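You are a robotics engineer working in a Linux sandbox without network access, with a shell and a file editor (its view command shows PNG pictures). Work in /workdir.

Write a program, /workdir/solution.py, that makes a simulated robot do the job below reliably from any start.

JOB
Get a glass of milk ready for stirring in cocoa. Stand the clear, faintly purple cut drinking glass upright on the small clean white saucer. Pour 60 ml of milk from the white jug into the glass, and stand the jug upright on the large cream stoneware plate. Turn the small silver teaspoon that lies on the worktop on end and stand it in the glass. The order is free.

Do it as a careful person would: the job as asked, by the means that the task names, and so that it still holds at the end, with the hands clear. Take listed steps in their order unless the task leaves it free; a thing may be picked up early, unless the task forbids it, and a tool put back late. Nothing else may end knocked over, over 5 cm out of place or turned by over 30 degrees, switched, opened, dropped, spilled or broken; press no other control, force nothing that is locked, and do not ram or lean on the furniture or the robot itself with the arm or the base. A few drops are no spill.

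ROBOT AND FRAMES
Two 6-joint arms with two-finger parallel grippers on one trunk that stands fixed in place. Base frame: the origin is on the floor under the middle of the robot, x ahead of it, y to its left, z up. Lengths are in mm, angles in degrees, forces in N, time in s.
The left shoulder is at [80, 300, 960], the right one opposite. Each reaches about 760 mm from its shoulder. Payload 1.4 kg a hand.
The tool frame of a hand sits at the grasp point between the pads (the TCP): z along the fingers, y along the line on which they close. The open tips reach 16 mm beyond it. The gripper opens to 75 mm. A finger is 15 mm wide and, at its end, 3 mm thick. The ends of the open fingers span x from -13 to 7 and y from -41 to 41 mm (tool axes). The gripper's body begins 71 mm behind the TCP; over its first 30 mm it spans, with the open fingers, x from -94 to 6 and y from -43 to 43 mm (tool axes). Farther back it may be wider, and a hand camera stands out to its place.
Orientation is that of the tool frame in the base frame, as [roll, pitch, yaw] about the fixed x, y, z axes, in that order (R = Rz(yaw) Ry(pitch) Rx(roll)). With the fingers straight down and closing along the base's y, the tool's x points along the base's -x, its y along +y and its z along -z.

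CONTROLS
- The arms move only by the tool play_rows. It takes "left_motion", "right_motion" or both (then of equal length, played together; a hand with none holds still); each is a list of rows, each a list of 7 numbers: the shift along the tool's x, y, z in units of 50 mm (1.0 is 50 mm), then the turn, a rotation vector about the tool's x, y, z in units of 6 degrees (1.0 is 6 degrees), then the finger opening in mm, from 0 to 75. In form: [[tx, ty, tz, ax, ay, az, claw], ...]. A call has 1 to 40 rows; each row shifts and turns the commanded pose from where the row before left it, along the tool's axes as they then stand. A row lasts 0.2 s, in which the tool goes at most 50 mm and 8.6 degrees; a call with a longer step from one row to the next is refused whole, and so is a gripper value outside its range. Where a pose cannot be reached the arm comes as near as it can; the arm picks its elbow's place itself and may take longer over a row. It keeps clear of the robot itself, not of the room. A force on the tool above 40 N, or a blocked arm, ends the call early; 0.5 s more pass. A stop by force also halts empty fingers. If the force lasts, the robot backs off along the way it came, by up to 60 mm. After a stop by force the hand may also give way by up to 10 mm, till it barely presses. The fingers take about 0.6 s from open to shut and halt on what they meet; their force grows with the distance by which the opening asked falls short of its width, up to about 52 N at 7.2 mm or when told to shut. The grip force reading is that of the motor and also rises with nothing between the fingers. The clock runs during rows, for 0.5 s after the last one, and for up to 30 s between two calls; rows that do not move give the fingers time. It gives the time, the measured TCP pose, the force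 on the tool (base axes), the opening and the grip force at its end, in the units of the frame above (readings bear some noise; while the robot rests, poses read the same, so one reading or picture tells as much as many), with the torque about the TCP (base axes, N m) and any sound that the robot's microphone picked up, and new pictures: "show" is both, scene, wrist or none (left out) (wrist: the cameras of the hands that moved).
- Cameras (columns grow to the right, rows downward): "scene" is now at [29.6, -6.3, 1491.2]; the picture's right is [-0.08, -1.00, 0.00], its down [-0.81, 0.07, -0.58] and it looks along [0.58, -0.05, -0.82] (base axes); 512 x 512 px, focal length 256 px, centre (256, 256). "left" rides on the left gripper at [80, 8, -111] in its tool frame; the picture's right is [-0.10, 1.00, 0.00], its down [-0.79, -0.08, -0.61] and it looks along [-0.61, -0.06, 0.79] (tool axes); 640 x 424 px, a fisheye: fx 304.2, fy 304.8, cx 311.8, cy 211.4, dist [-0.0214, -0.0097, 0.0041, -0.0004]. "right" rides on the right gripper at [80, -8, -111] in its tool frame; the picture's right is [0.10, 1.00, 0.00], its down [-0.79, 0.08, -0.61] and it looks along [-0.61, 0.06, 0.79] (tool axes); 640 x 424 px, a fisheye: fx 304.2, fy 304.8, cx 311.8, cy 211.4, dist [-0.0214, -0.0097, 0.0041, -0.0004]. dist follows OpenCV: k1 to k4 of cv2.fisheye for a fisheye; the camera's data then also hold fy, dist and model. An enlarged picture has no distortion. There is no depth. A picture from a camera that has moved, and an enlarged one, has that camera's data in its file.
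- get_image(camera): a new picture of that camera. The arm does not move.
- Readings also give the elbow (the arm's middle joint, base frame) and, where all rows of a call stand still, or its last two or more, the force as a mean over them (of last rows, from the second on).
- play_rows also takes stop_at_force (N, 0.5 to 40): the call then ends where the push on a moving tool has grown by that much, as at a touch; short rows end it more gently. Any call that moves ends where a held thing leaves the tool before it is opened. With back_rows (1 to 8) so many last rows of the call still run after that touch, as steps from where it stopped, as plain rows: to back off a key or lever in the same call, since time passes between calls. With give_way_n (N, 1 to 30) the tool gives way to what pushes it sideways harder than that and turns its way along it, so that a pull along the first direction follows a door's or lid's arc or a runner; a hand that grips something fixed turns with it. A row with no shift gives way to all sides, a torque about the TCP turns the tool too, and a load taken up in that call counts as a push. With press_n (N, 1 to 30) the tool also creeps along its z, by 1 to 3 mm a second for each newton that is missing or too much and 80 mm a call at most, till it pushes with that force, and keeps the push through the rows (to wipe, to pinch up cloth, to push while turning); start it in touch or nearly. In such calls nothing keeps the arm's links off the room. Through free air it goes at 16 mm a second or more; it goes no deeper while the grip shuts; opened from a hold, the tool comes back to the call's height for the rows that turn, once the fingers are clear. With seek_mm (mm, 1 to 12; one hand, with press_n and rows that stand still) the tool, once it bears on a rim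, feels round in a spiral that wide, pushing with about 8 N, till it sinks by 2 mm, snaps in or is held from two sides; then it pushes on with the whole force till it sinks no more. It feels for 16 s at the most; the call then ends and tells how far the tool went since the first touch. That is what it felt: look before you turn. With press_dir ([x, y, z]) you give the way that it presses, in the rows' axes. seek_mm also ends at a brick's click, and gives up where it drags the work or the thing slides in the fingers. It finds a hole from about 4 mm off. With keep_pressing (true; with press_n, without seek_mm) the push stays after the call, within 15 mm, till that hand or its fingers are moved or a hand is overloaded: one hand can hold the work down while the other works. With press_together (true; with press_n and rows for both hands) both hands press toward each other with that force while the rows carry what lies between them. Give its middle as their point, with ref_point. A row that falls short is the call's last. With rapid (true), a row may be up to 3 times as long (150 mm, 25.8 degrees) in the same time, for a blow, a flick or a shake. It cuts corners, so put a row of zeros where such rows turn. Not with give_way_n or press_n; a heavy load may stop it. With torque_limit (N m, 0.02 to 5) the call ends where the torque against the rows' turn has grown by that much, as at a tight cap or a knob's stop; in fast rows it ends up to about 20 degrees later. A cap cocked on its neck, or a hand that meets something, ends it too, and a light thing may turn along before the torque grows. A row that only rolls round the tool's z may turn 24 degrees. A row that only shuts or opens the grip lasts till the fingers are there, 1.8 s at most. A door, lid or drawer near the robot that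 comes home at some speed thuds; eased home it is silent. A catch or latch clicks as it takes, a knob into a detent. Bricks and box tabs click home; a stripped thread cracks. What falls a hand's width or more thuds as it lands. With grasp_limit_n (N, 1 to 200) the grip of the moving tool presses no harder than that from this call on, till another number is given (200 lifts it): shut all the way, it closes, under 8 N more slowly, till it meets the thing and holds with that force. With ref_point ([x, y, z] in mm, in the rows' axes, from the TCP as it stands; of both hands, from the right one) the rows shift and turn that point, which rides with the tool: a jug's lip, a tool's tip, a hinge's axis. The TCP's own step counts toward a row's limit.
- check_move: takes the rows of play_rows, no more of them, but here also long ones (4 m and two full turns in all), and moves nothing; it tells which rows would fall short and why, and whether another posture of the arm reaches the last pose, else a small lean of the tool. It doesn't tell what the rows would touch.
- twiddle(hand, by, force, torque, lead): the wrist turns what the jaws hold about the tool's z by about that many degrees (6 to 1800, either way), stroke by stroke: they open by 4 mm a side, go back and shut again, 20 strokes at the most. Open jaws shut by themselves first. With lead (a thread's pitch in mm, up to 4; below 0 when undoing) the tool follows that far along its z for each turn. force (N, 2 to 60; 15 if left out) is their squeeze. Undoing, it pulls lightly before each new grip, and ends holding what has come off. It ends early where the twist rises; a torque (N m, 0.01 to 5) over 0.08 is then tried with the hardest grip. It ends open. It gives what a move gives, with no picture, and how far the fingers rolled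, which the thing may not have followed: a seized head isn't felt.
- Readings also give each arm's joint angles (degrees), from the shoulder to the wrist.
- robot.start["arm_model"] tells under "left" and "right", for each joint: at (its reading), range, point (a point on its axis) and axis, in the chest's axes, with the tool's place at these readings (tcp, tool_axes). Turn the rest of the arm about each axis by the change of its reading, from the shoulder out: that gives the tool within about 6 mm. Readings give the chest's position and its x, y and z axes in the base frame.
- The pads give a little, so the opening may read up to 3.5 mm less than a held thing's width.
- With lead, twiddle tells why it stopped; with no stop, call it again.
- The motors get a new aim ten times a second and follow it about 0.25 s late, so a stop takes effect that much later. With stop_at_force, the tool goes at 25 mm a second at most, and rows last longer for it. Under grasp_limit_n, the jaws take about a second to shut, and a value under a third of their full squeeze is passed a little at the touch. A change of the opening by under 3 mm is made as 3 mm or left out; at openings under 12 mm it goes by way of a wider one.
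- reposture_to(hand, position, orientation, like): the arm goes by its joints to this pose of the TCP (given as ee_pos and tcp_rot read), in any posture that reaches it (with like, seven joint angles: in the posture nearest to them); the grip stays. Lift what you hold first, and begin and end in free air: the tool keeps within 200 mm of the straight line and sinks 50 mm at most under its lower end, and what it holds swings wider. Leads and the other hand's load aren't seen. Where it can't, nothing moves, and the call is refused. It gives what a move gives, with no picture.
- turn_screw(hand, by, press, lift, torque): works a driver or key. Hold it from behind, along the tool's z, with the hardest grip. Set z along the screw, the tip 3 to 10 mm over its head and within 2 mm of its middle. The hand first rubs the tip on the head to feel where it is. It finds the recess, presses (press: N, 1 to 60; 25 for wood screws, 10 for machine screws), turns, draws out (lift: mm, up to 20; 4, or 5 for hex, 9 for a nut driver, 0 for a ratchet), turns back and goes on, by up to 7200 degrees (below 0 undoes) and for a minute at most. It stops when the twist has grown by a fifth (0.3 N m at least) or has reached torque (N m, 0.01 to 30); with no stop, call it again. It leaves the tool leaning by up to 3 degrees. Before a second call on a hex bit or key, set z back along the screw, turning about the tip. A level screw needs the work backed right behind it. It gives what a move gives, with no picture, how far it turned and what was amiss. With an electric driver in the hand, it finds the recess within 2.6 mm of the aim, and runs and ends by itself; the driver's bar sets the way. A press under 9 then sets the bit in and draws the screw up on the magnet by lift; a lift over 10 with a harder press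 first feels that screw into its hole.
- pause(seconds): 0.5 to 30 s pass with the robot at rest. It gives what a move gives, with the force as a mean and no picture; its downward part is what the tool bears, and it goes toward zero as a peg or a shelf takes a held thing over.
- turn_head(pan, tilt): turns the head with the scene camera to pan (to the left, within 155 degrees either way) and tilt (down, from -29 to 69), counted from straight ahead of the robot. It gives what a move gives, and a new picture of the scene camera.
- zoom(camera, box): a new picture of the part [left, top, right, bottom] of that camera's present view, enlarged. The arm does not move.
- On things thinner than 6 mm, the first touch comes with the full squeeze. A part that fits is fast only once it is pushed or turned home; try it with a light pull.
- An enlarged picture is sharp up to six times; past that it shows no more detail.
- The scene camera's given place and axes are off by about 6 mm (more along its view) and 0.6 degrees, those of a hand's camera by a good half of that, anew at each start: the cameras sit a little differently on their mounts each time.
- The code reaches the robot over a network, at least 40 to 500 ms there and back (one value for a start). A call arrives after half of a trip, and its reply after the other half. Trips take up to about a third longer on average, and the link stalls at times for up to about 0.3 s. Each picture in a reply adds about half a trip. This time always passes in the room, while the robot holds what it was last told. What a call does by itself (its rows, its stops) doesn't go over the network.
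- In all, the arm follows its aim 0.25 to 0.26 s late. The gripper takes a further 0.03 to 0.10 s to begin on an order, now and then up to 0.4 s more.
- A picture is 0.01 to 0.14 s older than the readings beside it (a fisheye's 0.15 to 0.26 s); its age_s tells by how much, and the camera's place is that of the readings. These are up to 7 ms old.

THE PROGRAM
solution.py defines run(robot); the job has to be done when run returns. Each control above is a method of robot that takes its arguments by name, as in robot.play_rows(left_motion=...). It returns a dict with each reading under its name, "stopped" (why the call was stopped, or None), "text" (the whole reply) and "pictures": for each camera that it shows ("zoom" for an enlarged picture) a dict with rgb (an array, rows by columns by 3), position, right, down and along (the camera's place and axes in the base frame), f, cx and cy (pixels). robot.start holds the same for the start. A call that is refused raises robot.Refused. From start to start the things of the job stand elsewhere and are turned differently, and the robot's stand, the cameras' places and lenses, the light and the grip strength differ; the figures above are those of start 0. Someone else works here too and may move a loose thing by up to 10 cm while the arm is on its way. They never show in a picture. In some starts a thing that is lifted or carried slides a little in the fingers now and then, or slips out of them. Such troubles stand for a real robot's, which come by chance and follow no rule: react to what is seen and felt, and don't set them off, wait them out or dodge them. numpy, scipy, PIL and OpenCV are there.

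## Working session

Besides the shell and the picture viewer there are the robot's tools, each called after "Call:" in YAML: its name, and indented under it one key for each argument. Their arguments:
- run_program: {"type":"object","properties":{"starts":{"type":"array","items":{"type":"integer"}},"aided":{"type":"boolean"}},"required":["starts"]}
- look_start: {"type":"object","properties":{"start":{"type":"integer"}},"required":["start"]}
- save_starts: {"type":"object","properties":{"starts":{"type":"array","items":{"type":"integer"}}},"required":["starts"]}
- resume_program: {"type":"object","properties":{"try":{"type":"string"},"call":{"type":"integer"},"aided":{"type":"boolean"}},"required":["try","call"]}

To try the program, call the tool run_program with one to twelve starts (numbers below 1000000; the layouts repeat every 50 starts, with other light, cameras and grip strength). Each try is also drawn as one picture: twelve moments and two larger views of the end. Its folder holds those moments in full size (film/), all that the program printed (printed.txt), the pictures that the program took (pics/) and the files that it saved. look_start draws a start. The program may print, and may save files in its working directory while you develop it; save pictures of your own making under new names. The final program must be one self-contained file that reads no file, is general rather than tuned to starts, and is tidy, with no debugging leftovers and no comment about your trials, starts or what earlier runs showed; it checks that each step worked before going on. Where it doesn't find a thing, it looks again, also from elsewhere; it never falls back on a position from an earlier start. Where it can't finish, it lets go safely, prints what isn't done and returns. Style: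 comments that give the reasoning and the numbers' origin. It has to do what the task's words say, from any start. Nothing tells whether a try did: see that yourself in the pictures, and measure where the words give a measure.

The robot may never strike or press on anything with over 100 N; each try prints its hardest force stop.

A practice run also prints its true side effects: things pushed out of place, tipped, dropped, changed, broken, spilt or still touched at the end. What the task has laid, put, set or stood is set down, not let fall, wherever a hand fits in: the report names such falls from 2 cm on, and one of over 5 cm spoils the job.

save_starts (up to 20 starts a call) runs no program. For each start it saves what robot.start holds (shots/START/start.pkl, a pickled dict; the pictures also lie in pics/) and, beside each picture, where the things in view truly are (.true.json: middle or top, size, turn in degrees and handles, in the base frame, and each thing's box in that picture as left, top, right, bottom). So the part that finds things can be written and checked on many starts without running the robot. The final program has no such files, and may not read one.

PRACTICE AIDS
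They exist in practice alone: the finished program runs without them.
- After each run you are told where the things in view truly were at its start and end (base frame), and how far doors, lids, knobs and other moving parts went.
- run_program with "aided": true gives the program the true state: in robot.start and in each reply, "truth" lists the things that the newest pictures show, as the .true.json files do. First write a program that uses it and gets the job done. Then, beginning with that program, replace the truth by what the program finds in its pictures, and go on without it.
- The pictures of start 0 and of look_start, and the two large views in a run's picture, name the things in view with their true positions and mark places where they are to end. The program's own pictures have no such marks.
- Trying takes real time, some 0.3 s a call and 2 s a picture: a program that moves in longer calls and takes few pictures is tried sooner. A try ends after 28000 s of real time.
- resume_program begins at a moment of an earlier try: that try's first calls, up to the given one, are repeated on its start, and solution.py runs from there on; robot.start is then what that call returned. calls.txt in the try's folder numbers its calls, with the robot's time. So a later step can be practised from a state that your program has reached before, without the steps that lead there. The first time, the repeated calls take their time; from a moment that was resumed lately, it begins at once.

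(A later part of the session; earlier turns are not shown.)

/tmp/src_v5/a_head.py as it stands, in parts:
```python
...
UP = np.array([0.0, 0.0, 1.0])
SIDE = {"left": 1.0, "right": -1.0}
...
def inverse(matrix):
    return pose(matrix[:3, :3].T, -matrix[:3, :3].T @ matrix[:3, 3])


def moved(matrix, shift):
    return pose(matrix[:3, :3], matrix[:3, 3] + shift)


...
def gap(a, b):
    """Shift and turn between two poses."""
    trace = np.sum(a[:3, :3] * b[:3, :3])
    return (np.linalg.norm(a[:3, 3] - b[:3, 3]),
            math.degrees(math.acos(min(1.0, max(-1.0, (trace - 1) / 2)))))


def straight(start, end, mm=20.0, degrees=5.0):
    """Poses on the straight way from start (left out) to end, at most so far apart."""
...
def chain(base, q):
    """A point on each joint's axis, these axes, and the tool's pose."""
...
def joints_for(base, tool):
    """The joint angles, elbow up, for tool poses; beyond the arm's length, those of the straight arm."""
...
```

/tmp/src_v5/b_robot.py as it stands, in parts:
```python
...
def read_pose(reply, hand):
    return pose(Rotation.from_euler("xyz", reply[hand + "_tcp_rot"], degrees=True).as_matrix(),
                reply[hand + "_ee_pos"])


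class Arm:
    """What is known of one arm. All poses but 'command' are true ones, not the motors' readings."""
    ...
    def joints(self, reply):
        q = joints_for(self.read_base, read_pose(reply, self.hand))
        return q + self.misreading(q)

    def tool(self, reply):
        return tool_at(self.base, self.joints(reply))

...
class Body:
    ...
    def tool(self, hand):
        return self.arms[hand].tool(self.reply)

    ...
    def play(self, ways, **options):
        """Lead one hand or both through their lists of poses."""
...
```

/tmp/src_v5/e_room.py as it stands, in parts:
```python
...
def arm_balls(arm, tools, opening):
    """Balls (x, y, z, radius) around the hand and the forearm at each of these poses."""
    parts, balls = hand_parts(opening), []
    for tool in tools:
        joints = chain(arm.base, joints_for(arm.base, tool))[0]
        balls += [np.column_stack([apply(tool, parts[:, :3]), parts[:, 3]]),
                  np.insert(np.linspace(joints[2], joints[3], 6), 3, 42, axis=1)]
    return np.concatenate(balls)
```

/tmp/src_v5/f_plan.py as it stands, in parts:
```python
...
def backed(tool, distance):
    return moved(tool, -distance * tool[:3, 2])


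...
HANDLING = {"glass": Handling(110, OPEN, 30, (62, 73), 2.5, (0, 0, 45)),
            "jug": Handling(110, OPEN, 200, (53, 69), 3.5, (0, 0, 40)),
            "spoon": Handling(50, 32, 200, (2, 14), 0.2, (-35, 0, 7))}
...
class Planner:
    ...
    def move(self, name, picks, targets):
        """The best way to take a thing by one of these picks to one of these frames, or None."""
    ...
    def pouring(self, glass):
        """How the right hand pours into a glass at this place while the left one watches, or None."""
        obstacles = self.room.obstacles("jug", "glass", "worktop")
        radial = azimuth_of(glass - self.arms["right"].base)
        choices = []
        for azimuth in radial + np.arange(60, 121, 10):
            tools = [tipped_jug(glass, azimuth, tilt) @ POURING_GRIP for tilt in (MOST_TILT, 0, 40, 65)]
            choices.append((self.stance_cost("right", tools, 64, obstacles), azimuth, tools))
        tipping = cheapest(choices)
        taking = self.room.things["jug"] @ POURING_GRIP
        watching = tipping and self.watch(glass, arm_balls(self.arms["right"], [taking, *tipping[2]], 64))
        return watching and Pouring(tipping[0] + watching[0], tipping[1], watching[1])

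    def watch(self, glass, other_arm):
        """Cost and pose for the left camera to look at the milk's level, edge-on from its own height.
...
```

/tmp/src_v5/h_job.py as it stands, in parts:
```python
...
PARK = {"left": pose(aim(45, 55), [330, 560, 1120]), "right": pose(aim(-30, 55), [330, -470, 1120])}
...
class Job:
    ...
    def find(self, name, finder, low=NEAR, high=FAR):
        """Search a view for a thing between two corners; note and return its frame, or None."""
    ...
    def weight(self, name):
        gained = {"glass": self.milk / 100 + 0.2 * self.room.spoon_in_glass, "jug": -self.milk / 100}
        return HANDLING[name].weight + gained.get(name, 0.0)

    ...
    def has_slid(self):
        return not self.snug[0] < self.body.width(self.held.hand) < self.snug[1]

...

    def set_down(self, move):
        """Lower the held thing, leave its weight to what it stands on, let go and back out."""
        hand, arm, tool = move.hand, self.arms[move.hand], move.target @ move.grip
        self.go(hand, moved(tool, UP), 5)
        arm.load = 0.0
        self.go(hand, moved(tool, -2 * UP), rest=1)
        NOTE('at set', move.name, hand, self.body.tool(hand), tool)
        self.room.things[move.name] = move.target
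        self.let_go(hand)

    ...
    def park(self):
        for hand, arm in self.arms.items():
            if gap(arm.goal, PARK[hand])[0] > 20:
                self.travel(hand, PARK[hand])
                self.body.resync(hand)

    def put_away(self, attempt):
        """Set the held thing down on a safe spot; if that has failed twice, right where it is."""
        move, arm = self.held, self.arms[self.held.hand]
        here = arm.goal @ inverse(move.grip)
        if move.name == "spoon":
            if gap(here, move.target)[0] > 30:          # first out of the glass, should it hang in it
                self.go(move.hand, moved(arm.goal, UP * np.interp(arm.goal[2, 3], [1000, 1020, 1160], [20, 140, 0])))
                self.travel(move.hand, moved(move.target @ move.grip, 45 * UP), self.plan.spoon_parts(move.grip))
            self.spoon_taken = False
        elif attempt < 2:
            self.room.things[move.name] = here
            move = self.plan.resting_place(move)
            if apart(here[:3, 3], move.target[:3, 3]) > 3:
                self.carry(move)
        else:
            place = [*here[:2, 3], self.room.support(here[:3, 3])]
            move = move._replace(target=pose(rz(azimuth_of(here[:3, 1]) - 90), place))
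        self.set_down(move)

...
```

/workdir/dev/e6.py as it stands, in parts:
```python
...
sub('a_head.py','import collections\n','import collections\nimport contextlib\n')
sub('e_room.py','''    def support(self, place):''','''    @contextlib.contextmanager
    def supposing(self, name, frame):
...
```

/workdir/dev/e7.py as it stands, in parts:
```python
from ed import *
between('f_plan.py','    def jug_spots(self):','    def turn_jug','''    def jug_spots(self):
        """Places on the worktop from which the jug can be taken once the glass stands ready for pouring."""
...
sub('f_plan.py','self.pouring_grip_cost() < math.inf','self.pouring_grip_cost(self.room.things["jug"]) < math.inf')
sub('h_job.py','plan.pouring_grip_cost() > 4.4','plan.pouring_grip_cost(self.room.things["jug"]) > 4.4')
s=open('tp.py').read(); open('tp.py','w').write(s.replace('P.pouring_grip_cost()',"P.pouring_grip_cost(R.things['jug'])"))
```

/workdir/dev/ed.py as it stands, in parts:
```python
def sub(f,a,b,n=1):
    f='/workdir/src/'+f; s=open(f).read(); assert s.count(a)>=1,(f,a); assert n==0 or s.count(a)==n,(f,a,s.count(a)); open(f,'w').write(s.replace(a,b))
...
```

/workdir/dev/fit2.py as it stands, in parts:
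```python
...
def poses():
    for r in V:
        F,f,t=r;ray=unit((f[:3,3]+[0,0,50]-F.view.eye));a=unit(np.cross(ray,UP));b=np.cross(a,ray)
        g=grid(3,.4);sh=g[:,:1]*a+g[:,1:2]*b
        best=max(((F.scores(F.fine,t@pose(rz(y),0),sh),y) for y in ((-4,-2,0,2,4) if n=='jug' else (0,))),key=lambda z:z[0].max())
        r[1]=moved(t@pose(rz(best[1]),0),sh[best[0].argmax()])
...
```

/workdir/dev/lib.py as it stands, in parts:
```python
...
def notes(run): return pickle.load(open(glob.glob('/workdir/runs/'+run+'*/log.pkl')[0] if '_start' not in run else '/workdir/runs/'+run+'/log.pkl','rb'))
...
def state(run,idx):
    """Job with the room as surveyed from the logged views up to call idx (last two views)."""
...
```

```bash
cd /workdir; cat dev/tail.py dev/lib.py dev/mk.sh dev/ed.py; ls runs | tail -30; cat runs/026_start9/notes.txt | cut -c1-170 | tail -90
```

```text
# ---- development only
import pickle as _pickle, time as _time
np.set_printoptions(precision=1, suppress=True, linewidth=170)
NAMES = dict(glass='drinking glass', saucer='saucer', jug='milk jug', plate='large stoneware plate', spoon='teaspoon')
class _Log:
    def __init__(s, robot):
        s._r = robot; s.start = robot.start; s.Refused = robot.Refused; s.log = [('start', {}, robot.start)]; s.truth = {}; s.see(robot.start); s.t = 0
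    def see(s, r):
        for t in r.get('truth') or []: s.truth[t['name']] = t
        s.t = r.get('t', getattr(s, 't', 0))
    def __getattr__(s, name):
        def call(**k):
            if len(s.log) > 600: raise SystemExit('dev abort')
            t0 = _time.time(); r = getattr(s._r, name)(**k); s.see(r); k = dict(k, real=_time.time() - t0)
            s.log.append((name, k, {a: b for a, b in r.items() if a not in ('pictures', 'arm_model')}))
            if r.get('stopped'): _out('STOP', r['stopped'])
            if 'reach' in r.get('text', ''): _out('TEXT', r['text'][:150])
            return r
        return call
NOTES = []; _F = open('notes.txt', 'w')
def _out(*a): print(len(LOG.log) - 1, 't%.0f' % LOG.t, *a, file=_F, flush=True)
def true_frame(name):
    t = LOG.truth.get(NAMES[name])
    if not t: return None
    c = np.array(t['centre'][:2] + [t['foot_top_z'][0]], float); y = t['yaw']
    if name == 'jug': c = c - 20 * level(y); y = wrap(y + 180)
    if name == 'spoon': c = c + 49 * level(y)
    return c, y, t['tilt']
def NOTE(kind, *a, **k):
    if kind in ('find', 'confirm'):
        name, score, F = a; t = true_frame(name); e = ''
        if t: e = 'err %s %s' % (F[:3, 3] - t[0], '%.0f' % wrap(azimuth_of(F[:3, 0]) - t[1]) if name in ('jug', 'spoon') else '') + (' TILT %d' % t[2] if t[2] > 3 else '')
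        _out(kind, name, '%.2f' % score, F[:3, 3].round(), e, 'moved %s rival %.2f' % (F[:2, 3] - k['was'][:2, 3], k['rival']) if k else '')
        if k: k = dict(view=dict(k['view'].__dict__), was=k['was'], truth=t)
    elif kind in ('at grip', 'at set'): _out(kind, a[0], a[1], a[2][:3, 3] - a[3][:3, 3], '%.1f' % gap(a[2], a[3])[1], 'w', LOG.log[-1][2].get(a[1] + '_grip_width'))
    elif kind == 'held':
        t = true_frame(a[0]) if LOG.truth else None
        if t: _out(kind, a[0], t[0] - a[1][:3, 3], 'tilt', t[2])
    elif kind == 'wall': a = (a[0], a[1].astype(np.uint8), *a[2:]); _out(kind, a[0], *a[2:])
    elif kind != 'view': _out(kind, *a)
    NOTES.append((len(LOG.log) - 1, kind, a, k))
def _wrap(name):
    f = getattr(Job, name)
    def g(self, *a, **k):
        m = next((x for x in a if isinstance(x, Move)), None)
        _out('==', name, *([m.name, m.hand, '%.1f' % m.cost, m.target[:3, 3].round()] if m else []))
        return f(self, *a, **k)
    setattr(Job, name, g)
for _n in ('shift', 'stand_spoon', 'pour', 'recover', 'look_around'): _wrap(_n)
_wv = Job.whole_view
def _whole(self, *a):
    v = _wv(self, *a); NOTE('view', view=dict(v.__dict__, clear=v.clear.copy()), truth={n: true_frame(n) for n in NAMES}); return v
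Job.whole_view = _whole
_cal = calibrate
def calibrate(body, *a):
    _cal(body, *a); NOTES.append((len(LOG.log) - 1, 'cal', (), {h: (m.offset, m.bend, m.mount, m.base) for h, m in body.arms.items()}))
    _out('cal', *[(m.offset, m.base) for m in body.arms.values()])
_run = run
def run(robot):
    global LOG
    LOG = _Log(robot); t0 = _time.time()
    try: _run(LOG)
    finally:
        _out('end real %.0f cpu %.0f' % (_time.time() - t0, _time.process_time()))
        _pickle.dump((LOG.log, NOTES), open('log.pkl', 'wb'))
import sys,pickle,glob,time,types,numpy as np,cv2
src=''.join(open(f).read() for f in sorted(glob.glob('/workdir/src/[a-z]_*.py')))
import os
if open('/workdir/dev/built.py').read()!=src: open('/tmp/b%d'%os.getpid(),'w').write(src); os.system('cp /tmp/b%d /workdir/dev/.b%d; mv /workdir/dev/.b%d /workdir/dev/built.py'%((os.getpid(),)*3))
import built as S
from built import *
np.set_printoptions(precision=2,suppress=True,linewidth=170)
class Replay:
    def __init__(s,L): s.L=L; s.start=L[0][2]
def load(run):
    return pickle.load(open('/workdir/runs/'+run+'/log.pkl','rb'))
def truth(r,name):
    for t in r.get('truth',[]):
        if t['name']==name: return t
def setup(run):
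    L=load(run); b=Body(Replay(L)); c,b.head_error=pickle.load(open('/workdir/runs/'+run+'/cal.pkl','rb'))
    for h,a in b.arms.items(): a.offset,a.bend,a.mount,a.base=c[h]
    b.head_picture=[r for n,k,r in L if n=='turn_head'][0]['pictures']['scene']
    d=pickle.load(open('/workdir/runs/'+run+'/scene.pkl','rb'))
    hv=View(dict(rgb=d['rgb'],f=d['focal'][0],cx=d['centre'][0]+.5,cy=d['centre'][1]+.5),camera_pose(b.head_picture)@b.head_error)
    T={}
    for n,k,r in L:
        for t in r.get('truth',[]): T.setdefault(t['name'],t)
    G={}
    for k,n in dict(glass='drinking glass',saucer='saucer',jug='milk jug',plate='large stoneware plate',spoon='teaspoon').items():
        t=T[n]; c=np.array(t['centre'][:2]+[900.]); y=t['yaw']
        if k=='jug': c=c-20*level(y); y=wrap(y+180)
        G[k]=(c,y)
    return L,b,hv,G
RUNS=['014_start23']+['015_start%d'%i for i in (2,4,7,8,11,18,24,28,36,38)]
def crop(v,n,F,size=300,span=None,pts=True):
    e,pl,bu,fu=LOOKS[n](apply(inverse(F),v.eye),True); e=np.concatenate([e,fu]); P=v.pixels(apply(F,e[:,0])); lo,hi=P.min(0),P.max(0); c=(lo+hi)/2; s=size/((hi-lo).max()*1.25) if span is None else size/span
    M=np.array([[s,0,size/2-s*c[0]],[0,s,size/2-s*c[1]]]); im=cv2.warpAffine(v.rgb[...,::-1].copy(),M,(size,size),flags=cv2.INTER_CUBIC)
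    if pts:
        for p in (P-c)*s+size/2: cv2.circle(im,(int(round(p[0])),int(round(p[1]))),1,(0,255,0),-1)
    return im
def sheet(ims,cols,name='a'):
    while len(ims)%cols: ims.append(ims[0]*0)
    cv2.imwrite('/workdir/v/'+name+'.png',np.vstack([np.hstack(ims[i:i+cols]) for i in range(0,len(ims),cols)]))
def notes(run): return pickle.load(open(glob.glob('/workdir/runs/'+run+'*/log.pkl')[0] if '_start' not in run else '/workdir/runs/'+run+'/log.pkl','rb'))
def asview(d):
    v=View.__new__(View); v.__dict__.update(d); return v
def overlay(v,n,F,col=(0,255,0),im=None):
    im=v.rgb[...,::-1].copy() if im is None else im
    e,pl,bu,fu=LOOKS[n](apply(inverse(F),v.eye),True); e=np.concatenate([e,fu])
    for p in v.pixels(apply(F,e[:,0])): cv2.circle(im,(int(round(p[0])),int(round(p[1]))),1,col,-1)
    return im
def state(run,idx):
    """Job with the room as surveyed from the logged views up to call idx (last two views)."""
    L,N=notes(run); S.NOTE=lambda *a,**k:None
    J=Job.__new__(Job); J.room=Room(); J.arms={h:Arm(h,L[0][2]) for h in SIDE}; J.plan=Planner(J.arms,J.room); J.milk=0; J.dry_pours=0; J.spoon_taken=False; J.refuted=[]; J.held=None
    for i,kind,a,k in N:
        if kind=='cal':
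            for h,m in J.arms.items(): m.offset,m.bend,m.mount,m.base=k[h]; m.goal=PARK[h]
    k=[k for i,kind,a,k in N if kind=='view' and i<=idx][-1]
    v=asview(dict(k['view'],clear=k['view']['clear'].copy())); J.whole_view=lambda:v; J.look_around=lambda n:False; J.survey(); J.truth=k['truth']
    return J
#!/bin/bash
cd /workdir; cat src/[a-z]_*.py "$@" dev/tail.py > solution.py; python -m pyflakes solution.py 2>/dev/null || python -m py_compile solution.py; wc -l solution.py
def sub(f,a,b,n=1):
    f='/workdir/src/'+f; s=open(f).read(); assert s.count(a)>=1,(f,a); assert n==0 or s.count(a)==n,(f,a,s.count(a)); open(f,'w').write(s.replace(a,b))
def between(f,a,b,new):
    f='/workdir/src/'+f; s=open(f).read(); i=s.index(a); j=s.index(b,i) if b else len(s); open(f,'w').write(s[:i]+new+s[j:])
024_start19
024_start24
024_start29
024_start3
024_start32
024_start8
025_start14
025_start18
025_start19
025_start2
025_start24
025_start29
025_start3
025_start32
025_start39
025_start58
025_start6
025_start7
026_start1
026_start11
026_start13
026_start16
026_start20
026_start25
026_start28
026_start32
026_start36
026_start37
026_start79
026_start9
276 t521 gripped 63.6 76.0
277 t521 confirm glass 0.78 [435. -64. 908.] err [-10.2   1.9   7.8]  moved [-7.7  1.3] rival 0.78
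278 t523 leg 63.6 [ 1.7 -0.8 -3.5]
279 t525 leg 63.6 [ 1.  -1.3 -1.9]
280 t527 leg 63.6 [ 0.1 -0.6 -2.3]
281 t528 leg 63.6 [-0.1 -0.4  1.5]
282 t528 confirm glass 0.79 [434. -64. 908.] err [-11.    1.7   8.1]  moved [-7.2  0.9] rival 0.79
284 t528 wall 8.537736462515939e-07 63.6
284 t528 milk 0.0
290 t539 wall 48.0 63.3
290 t539 milk 0.0
293 t544 wall 52.0 63.3
293 t544 milk 0.0
296 t548 wall 56.0 63.3
296 t548 milk 0.0
299 t553 wall 59.99999999999999 63.3
299 t553 milk 0.0
302 t558 wall 64.0 63.3
302 t558 milk 0.0
305 t562 wall 68.0 63.3
305 t562 milk 0.0
308 t567 wall 72.0 63.3
308 t567 milk 30.7
311 t572 wall 76.0 63.3
311 t572 milk 43.7
314 t576 wall 79.05666666666666 63.3
314 t576 milk 52.9
317 t581 wall 80.57166666666666 63.3
317 t581 milk 56.2
320 t585 wall 81.53166666666665 63.3
320 t585 milk 60.7
323 t590 wall 82.03166666666665 63.3
323 t590 milk 62.9
325 t595 wall 8.537736462515939e-07 63.3
325 t595 milk 58.8
326 t597 leg 63.3 [ 0.1 -0.1  0.1]
327 t598 leg 63.3 [0.3 0.2 0.6]
328 t600 leg 61.0 [-0.4 -0.2  1.4]
328 t600 TROUBLE the jug has slid in the fingers
328 t600 == recover
329 t602 leg 61.0 [-0.4 -0.2  0.9]
330 t604 leg 61.0 [ 0.8 -0.7 -2.2]
331 t606 leg 61.0 [ 0.4 -0.5 -2.9]
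332 t607 leg 61.0 [ 0.1 -0.2 -1.6]
334 t611 at set jug right [ 2.  -0.1  3.8] 0.9 w 61.0
343 t624 find glass 0.68 [434. -65. 900.] err [-10.6   1.3   0. ]  
343 t624 find jug 0.87 [ 547. -322.  908.] err [-5.1  1.4  0. ] -1 
343 t624 find plate 0.98 [ 525. -327.  900.] err [-5.1  3.1  0. ]  
343 t624 find saucer 1.08 [572.  63. 900.] err [-5.6  1.3  0. ]  
343 t624 find spoon 0.55 [426. 198. 900.] err [-2.2  2.8  0. ] -4 
343 t624 == shift spoon left 8.3 [439. 348. 900.]
345 t644 confirm spoon 0.44 [425. 194. 900.] err [-2.8 -1.3 -0.4] 3 moved [-0.6 -4.1] rival 0.44
347 t648 at grip spoon left [-1.2 -0.9  0.4] 0.3 w 31.9
348 t649 gripped 5.0 18.0
349 t651 leg 5.0 [-0.2 -1.   2.5]
350 t653 leg 5.0 [ 1.2 -0.2 -0.9]
351 t655 leg 5.0 [ 0.7 -0.3 -2.8]
354 t658 at set spoon left [-0.7  0.1 -1.2] 0.2 w 5.0
361 t667 find glass 0.69 [439. -66. 900.] err [-5.6  0.3  0. ]  
361 t667 find jug 0.87 [ 547. -322.  908.] err [-5.1  1.7  0. ] -1 
361 t667 find plate 0.99 [ 525. -327.  900.] err [-5.1  3.1  0. ]  
361 t667 find saucer 1.08 [572.  63. 900.] err [-5.6  1.3  0. ]  
361 t667 find spoon 0.51 [437. 347. 900.] err [-8.2 -0.3  3. ] 2 TILT 13 
361 t667 == stand_spoon spoon left 1.2 [445. -70. 932.]
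363 t680 confirm spoon 0.46 [440. 346. 900.] err [-4.8 -1.4  3. ] 4 TILT 13 moved [ 3.4 -1.1] rival 0.46
368 t687 at grip spoon left [ 0.6 -1.3 -3. ] 0.4 w 32.2
369 t688 gripped 7.8 18.0
373 t697 confirm glass 0.59 [438. -65. 900.] err [-7.3  0.6  0.4]  moved [-1.7  0.3] rival 0.59
383 t711 find glass 0.77 [439. -65. 900.] err [-6.5  1.1  0. ]  
383 t711 find jug 0.88 [ 548. -322.  908.] err [-4.8  1.4  0. ] -1 
383 t711 find plate 0.99 [ 525. -327.  900.] err [-5.1  3.1  0. ]  
383 t711 find saucer 1.07 [573.  63. 900.] err [-5.  1.  0.]  
383 t711 find spoon 0.19 [ 635. -218.  900.] err [ 235.  -160.6   -4. ] 106 TILT 63 
383 t711 == shift glass left 3.0 [573.  63. 906.]
385 t726 confirm glass 0.41 [444. -65. 899.] err [-0.8  1.5 -0.7]  moved [5.7 0.4] rival 0.41
387 t727 confirm glass 0.53 [445. -64. 899.] err [-0.3  2.3 -0.9]  moved [5.6 0.7] rival 0.53
390 t731 at grip glass left [ 1.1 -1.3  2. ] 0.2 w 74.5
391 t733 gripped 66.1 92.0
392 t734 leg 66.1 [ 0.4 -0.8 -0.7]
393 t736 leg 66.1 [ 1.5  0.3 -4.8]
394 t738 leg 66.1 [-0.3 -2.1  2.2]
395 t739 leg 66.1 [-0.2 -0.1  2.1]
398 t740 confirm saucer 0.52 [569.  61. 896.] err [-8.7 -0.7 -3.6]  moved [-3.7 -1.7] rival 0.52
400 t744 at set glass left [2.  0.4 2. ] 0.5 w 65.8
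407 t753 find glass 0.81 [573.  62. 906.] err [-5.   1.3  0. ]  
407 t753 find jug 0.88 [ 547. -322.  908.] err [-5.1  1.4  0. ] -1 
407 t753 find plate 0.98 [ 525. -327.  900.] err [-5.1  3.1  0. ]  
407 t753 find saucer 0.97 [576.  63. 900.] err [-2.4  0.6  0. ]  
407 t753 find spoon 0.22 [ 634. -216.  900.] err [ 103.4 -284.9  -10. ] 104 TILT 63 
407 t753 end real 2852 cpu 179
```

```bash
cd /workdir; awk '$1>=222 && $1<=276' runs/026_start9/notes.txt | cut -c1-170; cd dev; cat > t50.py <<'EOF'
from lib import *
L,N=notes('026_start9')
for i in range(228,262):
    n,k,r=L[i]
    if 'right_ee_pos' not in r: print(i,n); continue
    t={x['name']:x for x in r.get('truth') or []}
    j=t.get('milk jug')
    print(i,n,len(k.get('right_motion',[])),np.round(r['right_ee_pos']),np.round(r['right_tcp_rot']),np.round(r['right_contact_force']),np.round(r['right_torque'],2),r['right_grip_width'],r['stopped'] and r['stopped'][:40], j and (np.round(j['centre']),j['tilt']))
EOF
python t50.py
```

```text
226 t439 confirm jug 0.63 [ 521. -321.  910.] err [-3.6  0.6  1.8] -1 moved [0.9 0.1] rival 0.63
228 t441 confirm jug 0.57 [ 521. -321.  909.] err [-3.3  0.3  0.7] -1 moved [ 0.3 -0.3] rival 0.57
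230 t445 at grip jug right [-0.9  0.2 -0.3] 0.3 w 74.5
231 t446 gripped 64.1 74.0
232 t446 confirm glass 0.78 [435. -64. 908.] err [-10.    1.7   7.8]  moved [-7.7  1.3] rival 0.78
233 t449 leg 64.1 [ 0.6 -0.1 -1.5]
234 t450 leg 64.1 [-0.9  0.2 -3. ]
235 t453 off right 19 4.1
235 t453 leg 61.0 [ 9.2 -1.8 16.3]
236 t454 off right 18 3.9
236 t454 TROUBLE the jug has slid in the fingers
236 t454 == recover
237 t456 leg 61.0 [-3.7  1.  -7.1]
238 t457 leg 61.0 [-2.7  0.8 -7.1]
239 t459 leg 61.0 [-2.8  0.4 -2. ]
243 t464 off right 31 5.7
244 t465 off right 34 6.4
245 t468 off right 26 4.0
245 t468 leg 61.0 [ -8.2   0.9 -24.5]
246 t468 off right 26 4.6
247 t470 off right 26 4.1
247 t470 leg 60.8 [ -5.7  -1.  -25.1]
248 t470 off right 26 5.2
249 t471 off right 25 5.1
250 t472 off right 12 2.5
252 t476 off right 30 5.5
253 t477 off right 33 6.5
254 t479 off right 29 6.4
255 t480 off right 33 8.1
256 t482 STOP stopped in row 6 (right hand): the arm was blocked; the commanded pose is now the measured one
265 t496 find glass 0.83 [442. -65. 900.] err [-2.6  0.6  0. ]  
265 t496 find jug 0.82 [ 553. -326.  900.] err [ 2.2 -3.4 -8. ] -1 
265 t496 find plate 0.99 [ 525. -327.  900.] err [-5.1  3.1  0. ]  
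265 t496 find saucer 1.08 [573.  63. 900.] err [-5.  1.  0.]  
265 t496 find spoon 0.55 [426. 198. 900.] err [-2.2  3.4  0. ] -4 
265 t496 == pour jug right 0.0 [ 477. -176.  925.]
271 t514 confirm jug 0.68 [ 548. -322.  909.] err [-2.8  0.9  0.9] -2 moved [ 2.2 -0.4] rival 0.68
273 t516 confirm jug 0.61 [ 547. -323.  908.] err [-4.   0.1  0.4] -2 moved [ 0.2 -0.6] rival 0.61
275 t519 at grip jug right [-1.6 -0.8 -0.2] 0.3 w 74.8
276 t521 gripped 63.6 76.0
228 get_image
229 play_rows 2 [ 484. -324. 1015.] [-179.   52. -176.] [-4. -0. -1.] [0.02 0.05 0.05] 74.5 None (array([ 510., -335.,  958.]), 0)
230 play_rows 4 [ 518. -320.  988.] [-179.   52. -176.] [-5.  0. -1.] [-0.01  0.03  0.03] 74.5 None (array([ 510., -335.,  958.]), 0)
231 play_rows 2 [ 518. -320.  988.] [-179.   52. -176.] [-3. -1.  0.] [ 0.01 -0.04  0.07] 64.1 None (array([ 509., -334.,  958.]), 0)
232 zoom
233 play_rows 6 [ 520. -320. 1017.] [-179.   52. -176.] [-1.  0. -6.] [ 0.01 -0.08 -0.02] 64.1 None (array([ 510., -334.,  985.]), 0)
234 play_rows 5 [ 503. -268. 1014.] [-178.   52. -156.] [ 3. -1. -3.] [0.03 0.   0.  ] 64.1 None (array([ 498., -284.,  984.]), 0)
235 play_rows 5 [ 497. -218. 1033.] [-173.   54. -132.] [-3. -2.  1.] [-0.01 -0.12 -0.02] 61.0 None (array([ 497., -243.,  975.]), 6)
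236 play_rows 1 [ 497. -217. 1032.] [-173.   54. -132.] [-1. -1.  2.] [-0.09  0.14 -0.06] 61.0 None (array([ 497., -243.,  975.]), 6)
237 play_rows 6 [ 484. -215. 1034.] [-179.   50. -136.] [-2. -1.  0.] [ 0.01 -0.05 -0.01] 61.0 None (array([ 479., -240.,  976.]), 1)
238 play_rows 5 [ 501. -267. 1035.] [-179.   51. -156.] [ 4.  1. -0.] [-0.01  0.06  0.02] 61.0 None (array([ 487., -286.,  976.]), 1)
239 play_rows 5 [ 516. -320. 1041.] [-179.   52. -176.] [-7.  1. -8.] [ 0.01 -0.02  0.02] 61.0 None (array([ 498., -334.,  981.]), 1)
240 play_rows 1 [ 520. -320. 1046.] [-179.   52. -176.] [-6.  0. -7.] [-0.02 -0.07  0.06] 61.0 None (array([ 502., -334.,  986.]), 2)
241 play_rows 1 [ 520. -320. 1046.] [-179.   53. -176.] [-3.  0. -3.] [-0.01  0.01  0.07] 61.0 None (array([ 502., -334.,  986.]), 2)
242 play_rows 1 [ 520. -320. 1046.] [-179.   53. -176.] [ 1.  0. -1.] [0.   0.01 0.07] 61.0 None (array([ 503., -334.,  986.]), 2)
243 play_rows 11 [ 534. -320. 1018.] [-179.   58. -176.] [ 2. -0.  5.] [0.12 0.28 0.05] 61.0 None (array([ 516., -335.,  959.]), 2)
244 play_rows 2 [ 535. -321. 1017.] [-179.   58. -177.] [2. 0. 9.] [0.16 0.28 0.  ] 61.0 None (array([ 516., -335.,  959.]), 2)
245 play_rows 6 [ 527. -320. 1017.] [-180.   54. -177.] [-3.  1. -1.] [ 0.08 -0.13  0.01] 61.0 None (array([ 509., -335.,  959.]), 1)
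246 play_rows 1 [ 525. -320. 1018.] [-180.   54. -177.] [-4. -0. -3.] [ 0.14 -0.09  0.04] 60.8 None (array([ 506., -334.,  959.]), 1)
247 play_rows 3 [ 513. -321. 1016.] [-179.   48. -176.] [-2.  1. -0.] [ 0.09 -0.11 -0.03] 60.8 None (array([ 493., -335.,  959.]), 1)
248 play_rows 1 [ 509. -319. 1017.] [-180.   47. -176.] [-4. -1. -5.] [ 0.08 -0.15  0.09] 60.8 None (array([ 488., -335.,  959.]), 2)
249 play_rows 1 [ 510. -320. 1018.] [-180.   47. -176.] [ 0. -1. -5.] [ 0.05 -0.14  0.  ] 60.8 None (array([ 488., -335.,  959.]), 2)
250 play_rows 1 [ 513. -320. 1031.] [-179.   50. -176.] [-2. -0. -6.] [-0.03 -0.05  0.08] 60.8 None (array([ 494., -335.,  971.]), 2)
251 play_rows 1 [ 515. -321. 1034.] [-179.   50. -176.] [-4.  1. -8.] [ 0.04 -0.05  0.02] 60.8 None (array([ 496., -336.,  974.]), 3)
252 play_rows 11 [ 528. -320. 1018.] [-178.   58. -175.] [0. 0. 8.] [ 0.15  0.25 -0.03] 60.8 None (array([ 507., -335.,  960.]), 3)
253 play_rows 2 [ 530. -320. 1018.] [-178.   58. -175.] [ 1. -0.  8.] [ 0.12  0.22 -0.03] 60.8 None (array([ 509., -335.,  961.]), 4)
254 play_rows 6 [ 553. -319. 1015.] [-179.   58. -175.] [-4. -1. 12.] [0.17 0.18 0.14] 60.8 None (array([ 531., -335.,  961.]), 5)
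255 play_rows 2 [ 557. -320. 1014.] [-178.   60. -175.] [-1.  1. 13.] [0.26 0.12 0.06] 60.8 None (array([ 537., -335.,  961.]), 4)
256 play_rows 6 [ 591. -316. 1020.] [-178.   61. -175.] [-2. -1.  1.] [-0.01 -0.07  0.02] 60.8 stopped in row 6 (right hand): the arm w (array([ 556., -333.,  969.]), 20)
257 play_rows 2 [ 588. -317. 1017.] [-178.   60. -175.] [-2.  1. -0.] [-0.03 -0.14 -0.01] 74.8 None (array([ 537., -337.,  958.]), 0)
258 play_rows 10 [ 494. -325. 1069.] [-177.   59. -175.] [ 3. -1.  1.] [ 0.01 -0.12 -0.05] 74.8 None (array([ 537., -337.,  958.]), 0)
259 play_rows 0 [ 494. -325. 1068.] [-178.   59. -175.] [2. 1. 1.] [ 0.   -0.08 -0.04] 74.8 None (array([ 537., -337.,  958.]), 0)
260 reposture_to 0 [ 494. -325. 1068.] [-178.   59. -175.] [3. 1. 1.] [ 0.01 -0.09 -0.07] 74.8 None (array([ 537., -337.,  958.]), 0)
261 play_rows 13 [ 324. -473. 1124.] [-177.   35.  150.] [-1.  2. -2.] [-0.06 -0.03 -0.01] 74.8 None (array([ 537., -337.,  958.]), 0)
```

```bash
cd /workdir; cat runs/026_start11/notes.txt | cut -c1-170 | tail -40; ls runs/026_start11 runs/026_start11/film
```

```text
left_torque: [0.0, 0.02, 0.02]
le
103 t210 off right 12 0.6
104 t211 off right 14 0.9
104 t211 at set jug right [  1.2 -11.9   5. ] 0.9 w 60.5
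105 t213 off right 14 0.9
106 t216 off right 18 2.6
107 t217 TEXT t: 217.0
left_ee_pos: [290.7, -161.6, 951.2]
left_tcp_rot: [175.8, 67.4, 160.4]
left_contact_force: [0.0, -4.9, -0.4]
left_torque: [0.05, -0.01, 0.06]
107 t217 off left 745 67.4
108 t218 TEXT t: 217.8
left_ee_pos: [290.7, -161.5, 951.2]
left_tcp_rot: [175.7, 67.4, 160.4]
left_contact_force: [-0.6, -1.6, 0.0]
left_torque: [0.02, 0.05, 0.02]

108 t218 off left 745 67.3
109 t219 TEXT t: 218.7
left_ee_pos: [290.8, -161.5, 951.1]
left_tcp_rot: [175.7, 67.4, 160.4]
left_contact_force: [0.7, -1.8, -0.2]
left_torque: [0.01, 0.0, 0.05]
l
109 t219 off left 745 67.3
110 t220 TEXT t: 219.6
left_ee_pos: [290.8, -161.4, 951.1]
left_tcp_rot: [175.7, 67.4, 160.4]
left_contact_force: [-1.6, -2.2, -0.1]
left_torque: [0.05, 0.01, 0.06]
110 t220 off left 745 67.3
111 t221 TEXT t: 220.6
left_ee_pos: [290.8, -161.4, 951.1]
left_tcp_rot: [175.7, 67.4, 160.4]
left_contact_force: [-1.5, -1.0, 0.1]
left_torque: [0.04, -0.03, 0.06]
111 t221 off left 745 67.3
111 t221 end real 1070 cpu 51
runs/026_start11:
calls.txt
film
film.png
log.pkl
notes.txt
pics
printed.txt
solution.py

runs/026_start11/film:
00_0s.png
01_14s.png
02_32s.png
03_47s.png
04_69s.png
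05_91s.png
06_120s.png
07_135s.png
08_154s.png
09_180s.png
10_200s.png
11_221s.png
```

```bash
cd /workdir; awk '$1>=70 && $1<=104' runs/026_start11/notes.txt | grep -E '^[0-9]+ t' | cut -c1-150; cd dev; cat > t51.py <<'EOF'
from lib import *
L,N=notes('026_start11')
J=state('026_start11',74)
for i in range(74,108):
    n,k,r=L[i]
    if 'right_ee_pos' not in r: continue
    B={h:arm_balls(J.arms[h],[J.arms[h].tool(r)],r[h+'_grip_width']) for h in SIDE}
    d=cdist(B['left'][:,:3],B['right'][:,:3])-B['left'][:,3:]-B['right'][:,3]
    ij=np.unravel_index(d.argmin(),d.shape)
    t=r['text']; j=t.find('would'); 
    print(i,n,np.round(r['right_ee_pos']),np.round(r['left_ee_pos']),'%.0f'%d.min(),ij,B['left'][ij[0]].round(),B['right'][ij[1]].round(),t[max(0,j-60):j+50].replace('\n',' ') if j>0 else '')
EOF
python t51.py
```

```text
74 t155 find glass 0.66 [ 450. -204.  900.] err [ 1.4 -0.7  0. ]  
74 t155 find jug 0.88 [ 593. -179.  900.] err [-3.5 -0.1  0. ] -2 
74 t155 find plate 1.00 [ 528. -428.  900.] err [-1.7  2.   0. ]  
74 t155 find saucer 1.06 [473. -33. 900.] err [-0.3 -0.7  0. ]  
74 t155 find spoon 0.56 [471. 183. 900.] err [ 0.6 -0.6  0. ] 1 
74 t155 == pour jug right 0.0 [ 448. -320.  925.]
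79 t176 TEXT t: 175.9
80 t176 confirm jug 0.68 [ 595. -178.  900.] err [-2.  1.  0.] -2 moved [1.5 1.1] rival 0.68
82 t178 confirm jug 0.53 [ 596. -180.  898.] err [-1.2 -0.6 -1.6] -2 moved [ 1.3 -2. ] rival 0.53
88 t185 at grip jug right [2.1 0.8 1. ] 0.5 w 75.0
89 t187 gripped 62.7 75.0
90 t187 confirm glass 0.43 [ 449. -203.  899.] err [-0.3 -0.3 -1.5]  moved [-1.8  0.4] rival 0.43
91 t190 leg 62.7 [ 2.  -4.8  3.1]
92 t192 leg 62.7 [ 3.8 -6.1 -1.4]
93 t194 leg 62.7 [ 2.  -8.9 -2. ]
95 t197 leg 60.5 [ 1.5 -5.4  1.3]
95 t197 TROUBLE the jug has slid in the fingers
95 t197 == recover
96 t199 leg 60.5 [ 3.2 -8.3  1. ]
97 t200 leg 60.5 [ 2.9 -8.1  0.5]
98 t202 leg 60.5 [ 1.4 -8.4 -0. ]
99 t204 leg 60.5 [ 1.6 -8.3 -1.4]
101 t206 TEXT t: 205.7
102 t206 TEXT t: 206.5
103 t210 off right 12 0.6
104 t211 off right 14 0.9
104 t211 at set jug right [  1.2 -11.9   5. ] 0.9 w 60.5
75 play_rows [ 329. -474. 1120.] [ 283. -163.  955.] 160 (np.int64(3), np.int64(22)) [ 127. -124. 1068.   40.] [  57. -293. 1226.   42.] 
76 play_rows [ 329. -474. 1120.] [ 284. -163.  952.] 162 (np.int64(3), np.int64(22)) [ 127. -125. 1065.   40.] [  57. -293. 1226.   42.] 
77 play_rows [ 329. -474. 1120.] [ 284. -162.  950.] 163 (np.int64(3), np.int64(22)) [ 127. -125. 1063.   40.] [  57. -293. 1226.   42.] 
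78 play_rows [ 329. -474. 1120.] [ 286. -162.  951.] 162 (np.int64(3), np.int64(22)) [ 128. -126. 1063.   40.] [  57. -293. 1226.   42.] 
79 play_rows [ 522. -138. 1050.] [ 286. -162.  951.] 82 (np.int64(21), np.int64(22)) [ 219. -173. 1051.   27.] [ 198. -223. 1192.   42.] , approached as far as the arm can: row 15 (row 15: the arm would meet the other arm; short by 7.0 mm and 1.0 
81 play_rows [ 548. -159. 1021.] [ 286. -163.  951.] 77 (np.int64(21), np.int64(22)) [ 219. -172. 1051.   27.] [ 211. -228. 1186.   42.] 
83 play_rows [ 561. -168. 1008.] [ 286. -163.  951.] 76 (np.int64(21), np.int64(22)) [ 219. -173. 1051.   27.] [ 216. -231. 1184.   42.] 
84 play_rows [ 562. -164. 1001.] [ 286. -163.  951.] 71 (np.int64(21), np.int64(22)) [ 219. -173. 1051.   27.] [ 221. -228. 1180.   42.] 
85 play_rows [ 564. -161. 1004.] [ 286. -163.  951.] 71 (np.int64(21), np.int64(22)) [ 219. -173. 1051.   27.] [ 220. -227. 1181.   42.] 
86 play_rows [ 564. -161. 1004.] [ 286. -163.  951.] 71 (np.int64(21), np.int64(22)) [ 219. -173. 1051.   27.] [ 220. -227. 1181.   42.] 
87 play_rows [ 590. -180.  978.] [ 286. -163.  951.] 64 (np.int64(21), np.int64(22)) [ 219. -173. 1051.   27.] [ 237. -231. 1170.   42.] 
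88 play_rows [ 594. -177.  981.] [ 286. -163.  951.] 64 (np.int64(21), np.int64(22)) [ 219. -173. 1051.   27.] [ 237. -231. 1170.   42.] 
89 play_rows [ 594. -178.  980.] [ 286. -163.  951.] 64 (np.int64(21), np.int64(22)) [ 219. -173. 1052.   27.] [ 237. -231. 1170.   42.] 
91 play_rows [ 593. -184. 1044.] [ 286. -163.  951.] 57 (np.int64(21), np.int64(22)) [ 219. -173. 1052.   27.] [ 248. -229. 1161.   42.] 
92 play_rows [ 531. -196. 1103.] [ 286. -163.  951.] 126 (np.int64(3), np.int64(22)) [ 129. -126. 1064.   40.] [ 162. -265. 1215.   42.] 
93 play_rows [ 482. -226. 1101.] [ 286. -163.  951.] 106 (np.int64(21), np.int64(0)) [ 220. -173. 1052.   27.] [ 349. -240. 1110.   24.] 
94 play_rows [ 482. -223. 1101.] [ 286. -163.  951.] 104 (np.int64(21), np.int64(0)) [ 220. -173. 1052.   27.] [ 349. -236. 1109.   24.] 
95 play_rows [ 457. -274. 1103.] [ 286. -163.  951.] 149 (np.int64(19), np.int64(0)) [ 239. -198. 1031.   12.] [ 336. -332. 1112.   24.] 
96 play_rows [ 458. -277. 1128.] [ 286. -163.  951.] 161 (np.int64(3), np.int64(22)) [ 129. -127. 1064.   40.] [  84. -299. 1228.   42.] 
97 play_rows [ 479. -211. 1128.] [ 286. -163.  951.] 110 (np.int64(21), np.int64(0)) [ 219. -173. 1052.   27.] [ 346. -223. 1137.   24.] 
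98 play_rows [ 522. -181. 1129.] [ 286. -163.  951.] 118 (np.int64(21), np.int64(22)) [ 219. -173. 1052.   27.] [ 170. -258. 1211.   42.] 
99 play_rows [ 592. -188. 1051.] [ 286. -163.  951.] 52 (np.int64(21), np.int64(22)) [ 219. -173. 1052.   27.] [ 257. -228. 1153.   42.] 
100 play_rows [ 592. -185. 1046.] [ 286. -163.  951.] 51 (np.int64(21), np.int64(22)) [ 219. -173. 1052.   27.] [ 256. -226. 1153.   42.] 
101 play_rows [ 592. -185. 1046.] [ 286. -163.  951.] 52 (np.int64(21), np.int64(22)) [ 219. -173. 1052.   27.] [ 255. -226. 1154.   42.] ch, approached as far as the arm can: row 1 (row 1: the arm would meet the other arm; short by 6.0 mm and 1.0 
102 play_rows [ 592. -185. 1046.] [ 286. -163.  951.] 52 (np.int64(21), np.int64(22)) [ 219. -173. 1052.   27.] [ 255. -226. 1154.   42.] ch, approached as far as the arm can: row 1 (row 1: the arm would meet the other arm; short by 5.0 mm and 1.0 
103 play_rows [ 594. -190.  986.] [ 286. -163.  951.] 67 (np.int64(21), np.int64(22)) [ 219. -173. 1052.   27.] [ 237. -235. 1172.   42.] 
104 play_rows [ 593. -190.  985.] [ 286. -163.  951.] 70 (np.int64(21), np.int64(22)) [ 219. -173. 1052.   27.] [ 233. -236. 1174.   42.] 
105 play_rows [ 593. -190.  986.] [ 286. -163.  951.] 70 (np.int64(21), np.int64(22)) [ 219. -173. 1052.   27.] [ 233. -236. 1174.   42.] 
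106 play_rows [ 523. -146. 1036.] [ 286. -164.  951.] 77 (np.int64(21), np.int64(22)) [ 219. -173. 1052.   27.] [ 204. -222. 1189.   42.] 
107 play_rows [ 524. -146. 1036.] [ 291. -162.  951.] 78 (np.int64(21), np.int64(22)) [ 224. -172. 1052.   27.] [ 204. -222. 1189.   42.] ch, approached as far as the arm can: row 1 (row 1: the arm would meet the other arm; short by 29.0 mm and 2.0
```

```bash
cd /workdir/dev; cat > t52.py <<'EOF'
from lib import *
import os
def balls(arm,tool,w):
    j=chain(arm.base,joints_for(arm.base,tool))[0]
    return np.concatenate([arm_balls(arm,[tool],w),np.insert(np.linspace(j[1],j[2],6),3,42,axis=1)])
for run in sorted(os.listdir('../runs')):
    if not run.startswith(('025','026')) or not os.path.exists('../runs/'+run+'/log.pkl'): continue
    L,N=notes(run)
    arms={h:Arm(h,L[0][2]) for h in SIDE}
    best=(1e9,); hits=[]
    for i,(n,k,r) in enumerate(L):
        if 'right_ee_pos' not in r or r['left_ee_pos'][1]>250: continue
        B={h:balls(arms[h],read_pose(r,h),r[h+'_grip_width']) for h in SIDE}
        d=cdist(B['left'][:,:3],B['right'][:,:3])-B['left'][:,3:]-B['right'][:,3]
        ij=np.unravel_index(d.argmin(),d.shape)
        best=min(best,(round(d.min()),i,int(ij[0]),int(ij[1])))
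        if 'other arm' in r['text']: hits.append((i,round(d.min()),int(ij[0]),int(ij[1])))
    print(run,best,hits[:6])
EOF
python t52.py
```

```text
025_start14 (75, 158, 21, 12) []
025_start18 (87, 554, 19, 12) []
025_start19 (122, 124, 21, 3) []
025_start2 (129, 265, 21, 3) []
025_start24 (88, 274, 12, 3) []
025_start29 (159, 18, 16, 7) []
025_start3 (79, 138, 19, 12) []
025_start32 (98, 184, 21, 12) []
025_start39 (109, 219, 19, 12) []
025_start58 (87, 147, 19, 12) []
025_start6 (103, 151, 19, 12) []
025_start7 (101, 132, 21, 3) []
026_start1 (107, 113, 21, 3) []
026_start11 (25, 100, 21, 32) [(79, 49, 2, 31), (101, 26, 21, 32), (102, 26, 21, 32), (107, 48, 2, 31), (108, 48, 2, 31), (109, 48, 2, 31)]
026_start13 (87, 101, 19, 12) []
026_start16 (124, 132, 21, 3) []
026_start20 (107, 113, 19, 12) []
026_start25 (84, 121, 19, 12) []
026_start28 (115, 128, 21, 3) []
026_start32 (96, 174, 21, 12) []
026_start36 (93, 57, 19, 0) []
026_start37 (76, 139, 19, 12) []
026_start79 (104, 195, 21, 3) []
026_start9 (102, 319, 19, 12) []
```

```bash
cd /workdir/dev; cp -r ../src /tmp/src_v5b; cat > e1.py <<'EOF'
from ed import *
sub('e_room.py','''    """Balls (x, y, z, radius) around the hand and the forearm at each of these poses."""''','''    """Balls (x, y, z, radius) around the hand, the forearm and the bulky upper arm at each of these poses."""''')
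sub('e_room.py','''                  np.insert(np.linspace(joints[2], joints[3], 6), 3, 42, axis=1)]''','''                  np.insert(np.linspace(joints[2], joints[3], 6), 3, 42, axis=1),
                  np.insert(np.linspace(joints[1], joints[2], 5)[:-1], 3, 65, axis=1)]''')
sub('f_plan.py','''        watching = tipping and self.watch(glass, arm_balls(self.arms["right"], [taking, *tipping[2]], 64))
''','''        fetching = [backed(taking, HANDLING["jug"].approach), taking, moved(taking, 70 * UP)]
        watching = tipping and self.watch(glass, arm_balls(self.arms["right"], fetching + tipping[2], 64))
''')
sub('h_job.py','''        for hand, arm in self.arms.items():
            if gap(arm.goal, PARK[hand])[0] > 20:
''','''        """The right hand goes first, as the watching left one lies under that arm."""
        for hand in ("right", "left"):
            if gap(self.arms[hand].goal, PARK[hand])[0] > 20:
''')
sub('h_job.py','''    def set_down(self, move):
        """Lower the held thing, leave its weight to what it stands on, let go and back out."""
        hand, arm, tool = move.hand, self.arms[move.hand], move.target @ move.grip
''','''    def feel_down(self, hand, tool):
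        """Sink toward a pose till the tool stays behind, as the held thing has landed; return where that is."""
        for goal in straight(self.arms[hand].goal, tool, 5):
            self.body.play({hand: [goal]})
            if (self.body.tool(hand) - goal)[2, 3] > 8:         # friction alone holds it back by up to 5 mm
                return moved(tool, UP * (self.body.tool(hand) - tool)[2, 3])
        return tool

    def set_down(self, move):
        """Lower the held thing, leave its weight to what it stands on, let go and back out."""
        hand, arm, tool = move.hand, self.arms[move.hand], move.target @ move.grip
        if self.has_slid():                 # it hangs lower than it did, by up to 30 mm
            tool = self.feel_down(hand, tool)
''')
sub('h_job.py','''        here = arm.goal @ inverse(move.grip)
        if move.name == "spoon":''','''        here, arm.load = arm.goal @ inverse(move.grip), self.weight(move.name)
        if move.name == "spoon":''')
EOF
python e1.py; grep -n "slid" -r ../runs/02[4-6]*/notes.txt | cut -c1-100; cat tpall.sh tqall.sh; cat t43.py | head -40
```

```text
../runs/024_start19/notes.txt:55:99 t194 TROUBLE the jug has slid in the fingers
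../runs/024_start19/notes.txt:198:318 t590 TROUBLE the glass has slid in the fingers
../runs/024_start24/notes.txt:39:69 t152 TROUBLE the glass has slid in the fingers
../runs/025_start14/notes.txt:51:92 t198 TROUBLE the jug has slid in the fingers
../runs/025_start2/notes.txt:88:142 t237 TROUBLE the jug has slid in the fingers
../runs/025_start2/notes.txt:117:189 t309 TROUBLE the jug has slid in the fingers
../runs/025_start2/notes.txt:172:270 t428 TROUBLE the jug has slid in the fingers
../runs/025_start24/notes.txt:51:87 t172 TROUBLE the glass has slid in the fingers
../runs/025_start24/notes.txt:69:113 t222 TROUBLE the jug has slid in the fingers
../runs/025_start24/notes.txt:107:174 t328 TROUBLE the jug has slid in the fingers
../runs/025_start24/notes.txt:137:207 t390 TROUBLE the jug has slid in the fingers
../runs/025_start24/notes.txt:186:282 t518 TROUBLE the jug has slid in the fingers
../runs/025_start29/notes.txt:170:282 t501 TROUBLE the jug has slid in the fingers
../runs/025_start32/notes.txt:70:112 t259 TROUBLE the jug has slid in the fingers
../runs/025_start39/notes.txt:82:136 t310 TROUBLE the jug has slid in the fingers
../runs/025_start7/notes.txt:79:137 t274 TROUBLE the jug has slid in the fingers
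../runs/026_start11/notes.txt:55:95 t197 TROUBLE the jug has slid in the fingers
../runs/026_start28/notes.txt:80:134 t272 TROUBLE the jug has slid in the fingers
../runs/026_start79/notes.txt:69:120 t238 TROUBLE the jug has slid in the fingers
../runs/026_start79/notes.txt:124:203 t368 TROUBLE the jug has slid in the fingers
../runs/026_start79/notes.txt:153:248 t460 TROUBLE the glass has slid in the fingers
../runs/026_start9/notes.txt:46:88 t195 TROUBLE the glass has slid in the fingers
../runs/026_start9/notes.txt:91:139 t285 TROUBLE the glass has slid in the fingers
../runs/026_start9/notes.txt:109:162 t327 TROUBLE the glass has slid in the fingers
../runs/026_start9/notes.txt:143:209 t407 TROUBLE the jug has slid in the fingers
../runs/026_start9/notes.txt:162:236 t454 TROUBLE the jug has slid in the fingers
../runs/026_start9/notes.txt:229:328 t600 TROUBLE the jug has slid in the fingers
python -c "import lib"; (OMP_NUM_THREADS=1 python tp.py $1 $2 > /tmp/tpa & OMP_NUM_THREADS=1 python tp.py $2 $3 > /tmp/tpb; wait; cat /tmp/tpa /tmp/tpb) | sed -E 's/ @[-0-9,]+//g; s/ [-0-9]+\/[0-9]+>[-0-9]+\/[0-9]+//g' | cut -c1-150
python -c "import lib"; (OMP_NUM_THREADS=1 python tq.py 0 "$@" > /tmp/tpa & OMP_NUM_THREADS=1 python tq.py 1 "$@" > /tmp/tpb; wait; cat /tmp/tpa /tmp/tpb) | sort -n | sed -E 's/ @[-0-9,]+//g; s/ [-0-9]+\/[0-9]+>[-0-9]+\/[0-9]+//g' | cut -c1-170
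from lib import *
import re
for d in sorted(glob.glob('../runs/0[12][0-9]_start*')):
    run=d.split('/')[-1]
    if int(run[:3])<19 or not os.path.exists(d+'/log.pkl'): continue
    try: L,N=notes(run)
    except Exception as e: continue
    gi=None; ngr=0
    for i,(n,k,r) in enumerate(L):
        if 'grasp_limit_n' in k:
            gi=i; h='left' if 'left_motion' in k else 'right'; w0=r[h+'_grip_width']; ngr+=1; wl=w0; slid=False
            nm='spoon' if w0<20 else ('glass' if k['grasp_limit_n']<100 else 'jug'); continue
        if gi is None or h+'_grip_width' not in r: continue
        if n=='play_rows' and h+'_motion' in k and k[h+'_motion'][-1][6]>0: gi=None; continue
        p0=np.array(L[gi][2][h+'_ee_pos']); p=np.array(r[h+'_ee_pos'])
        st=r.get('stopped') and 'left the tool' in r['stopped']
        if st or (abs(r[h+'_grip_width']-wl)>0.6 and nm!='spoon' and not slid):
            nx=next((truth(rr,{'jug':'milk jug','glass':'drinking glass','spoon':'teaspoon'}[nm]) for nn,kk,rr in L[i:] if truth(rr,{'jug':'milk jug','glass':'drinking glass','spoon':'teaspoon'}[nm])),None)
            print(run,i,'grip#%d'%ngr,nm,h,'OUT' if st else 'slid','dt %.1f'%(r['t']-L[gi][2]['t']),'dxy %.0f dz %.0f'%(apart(p,p0),p[2]-p0[2]),'w %.1f>%.1f'%(w0,r[h+'_grip_width']),'F %.0f'%r[h+'_gripper_force'],'tilt',nx and nx['tilt'])
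            slid=True
            if st: gi=None
```

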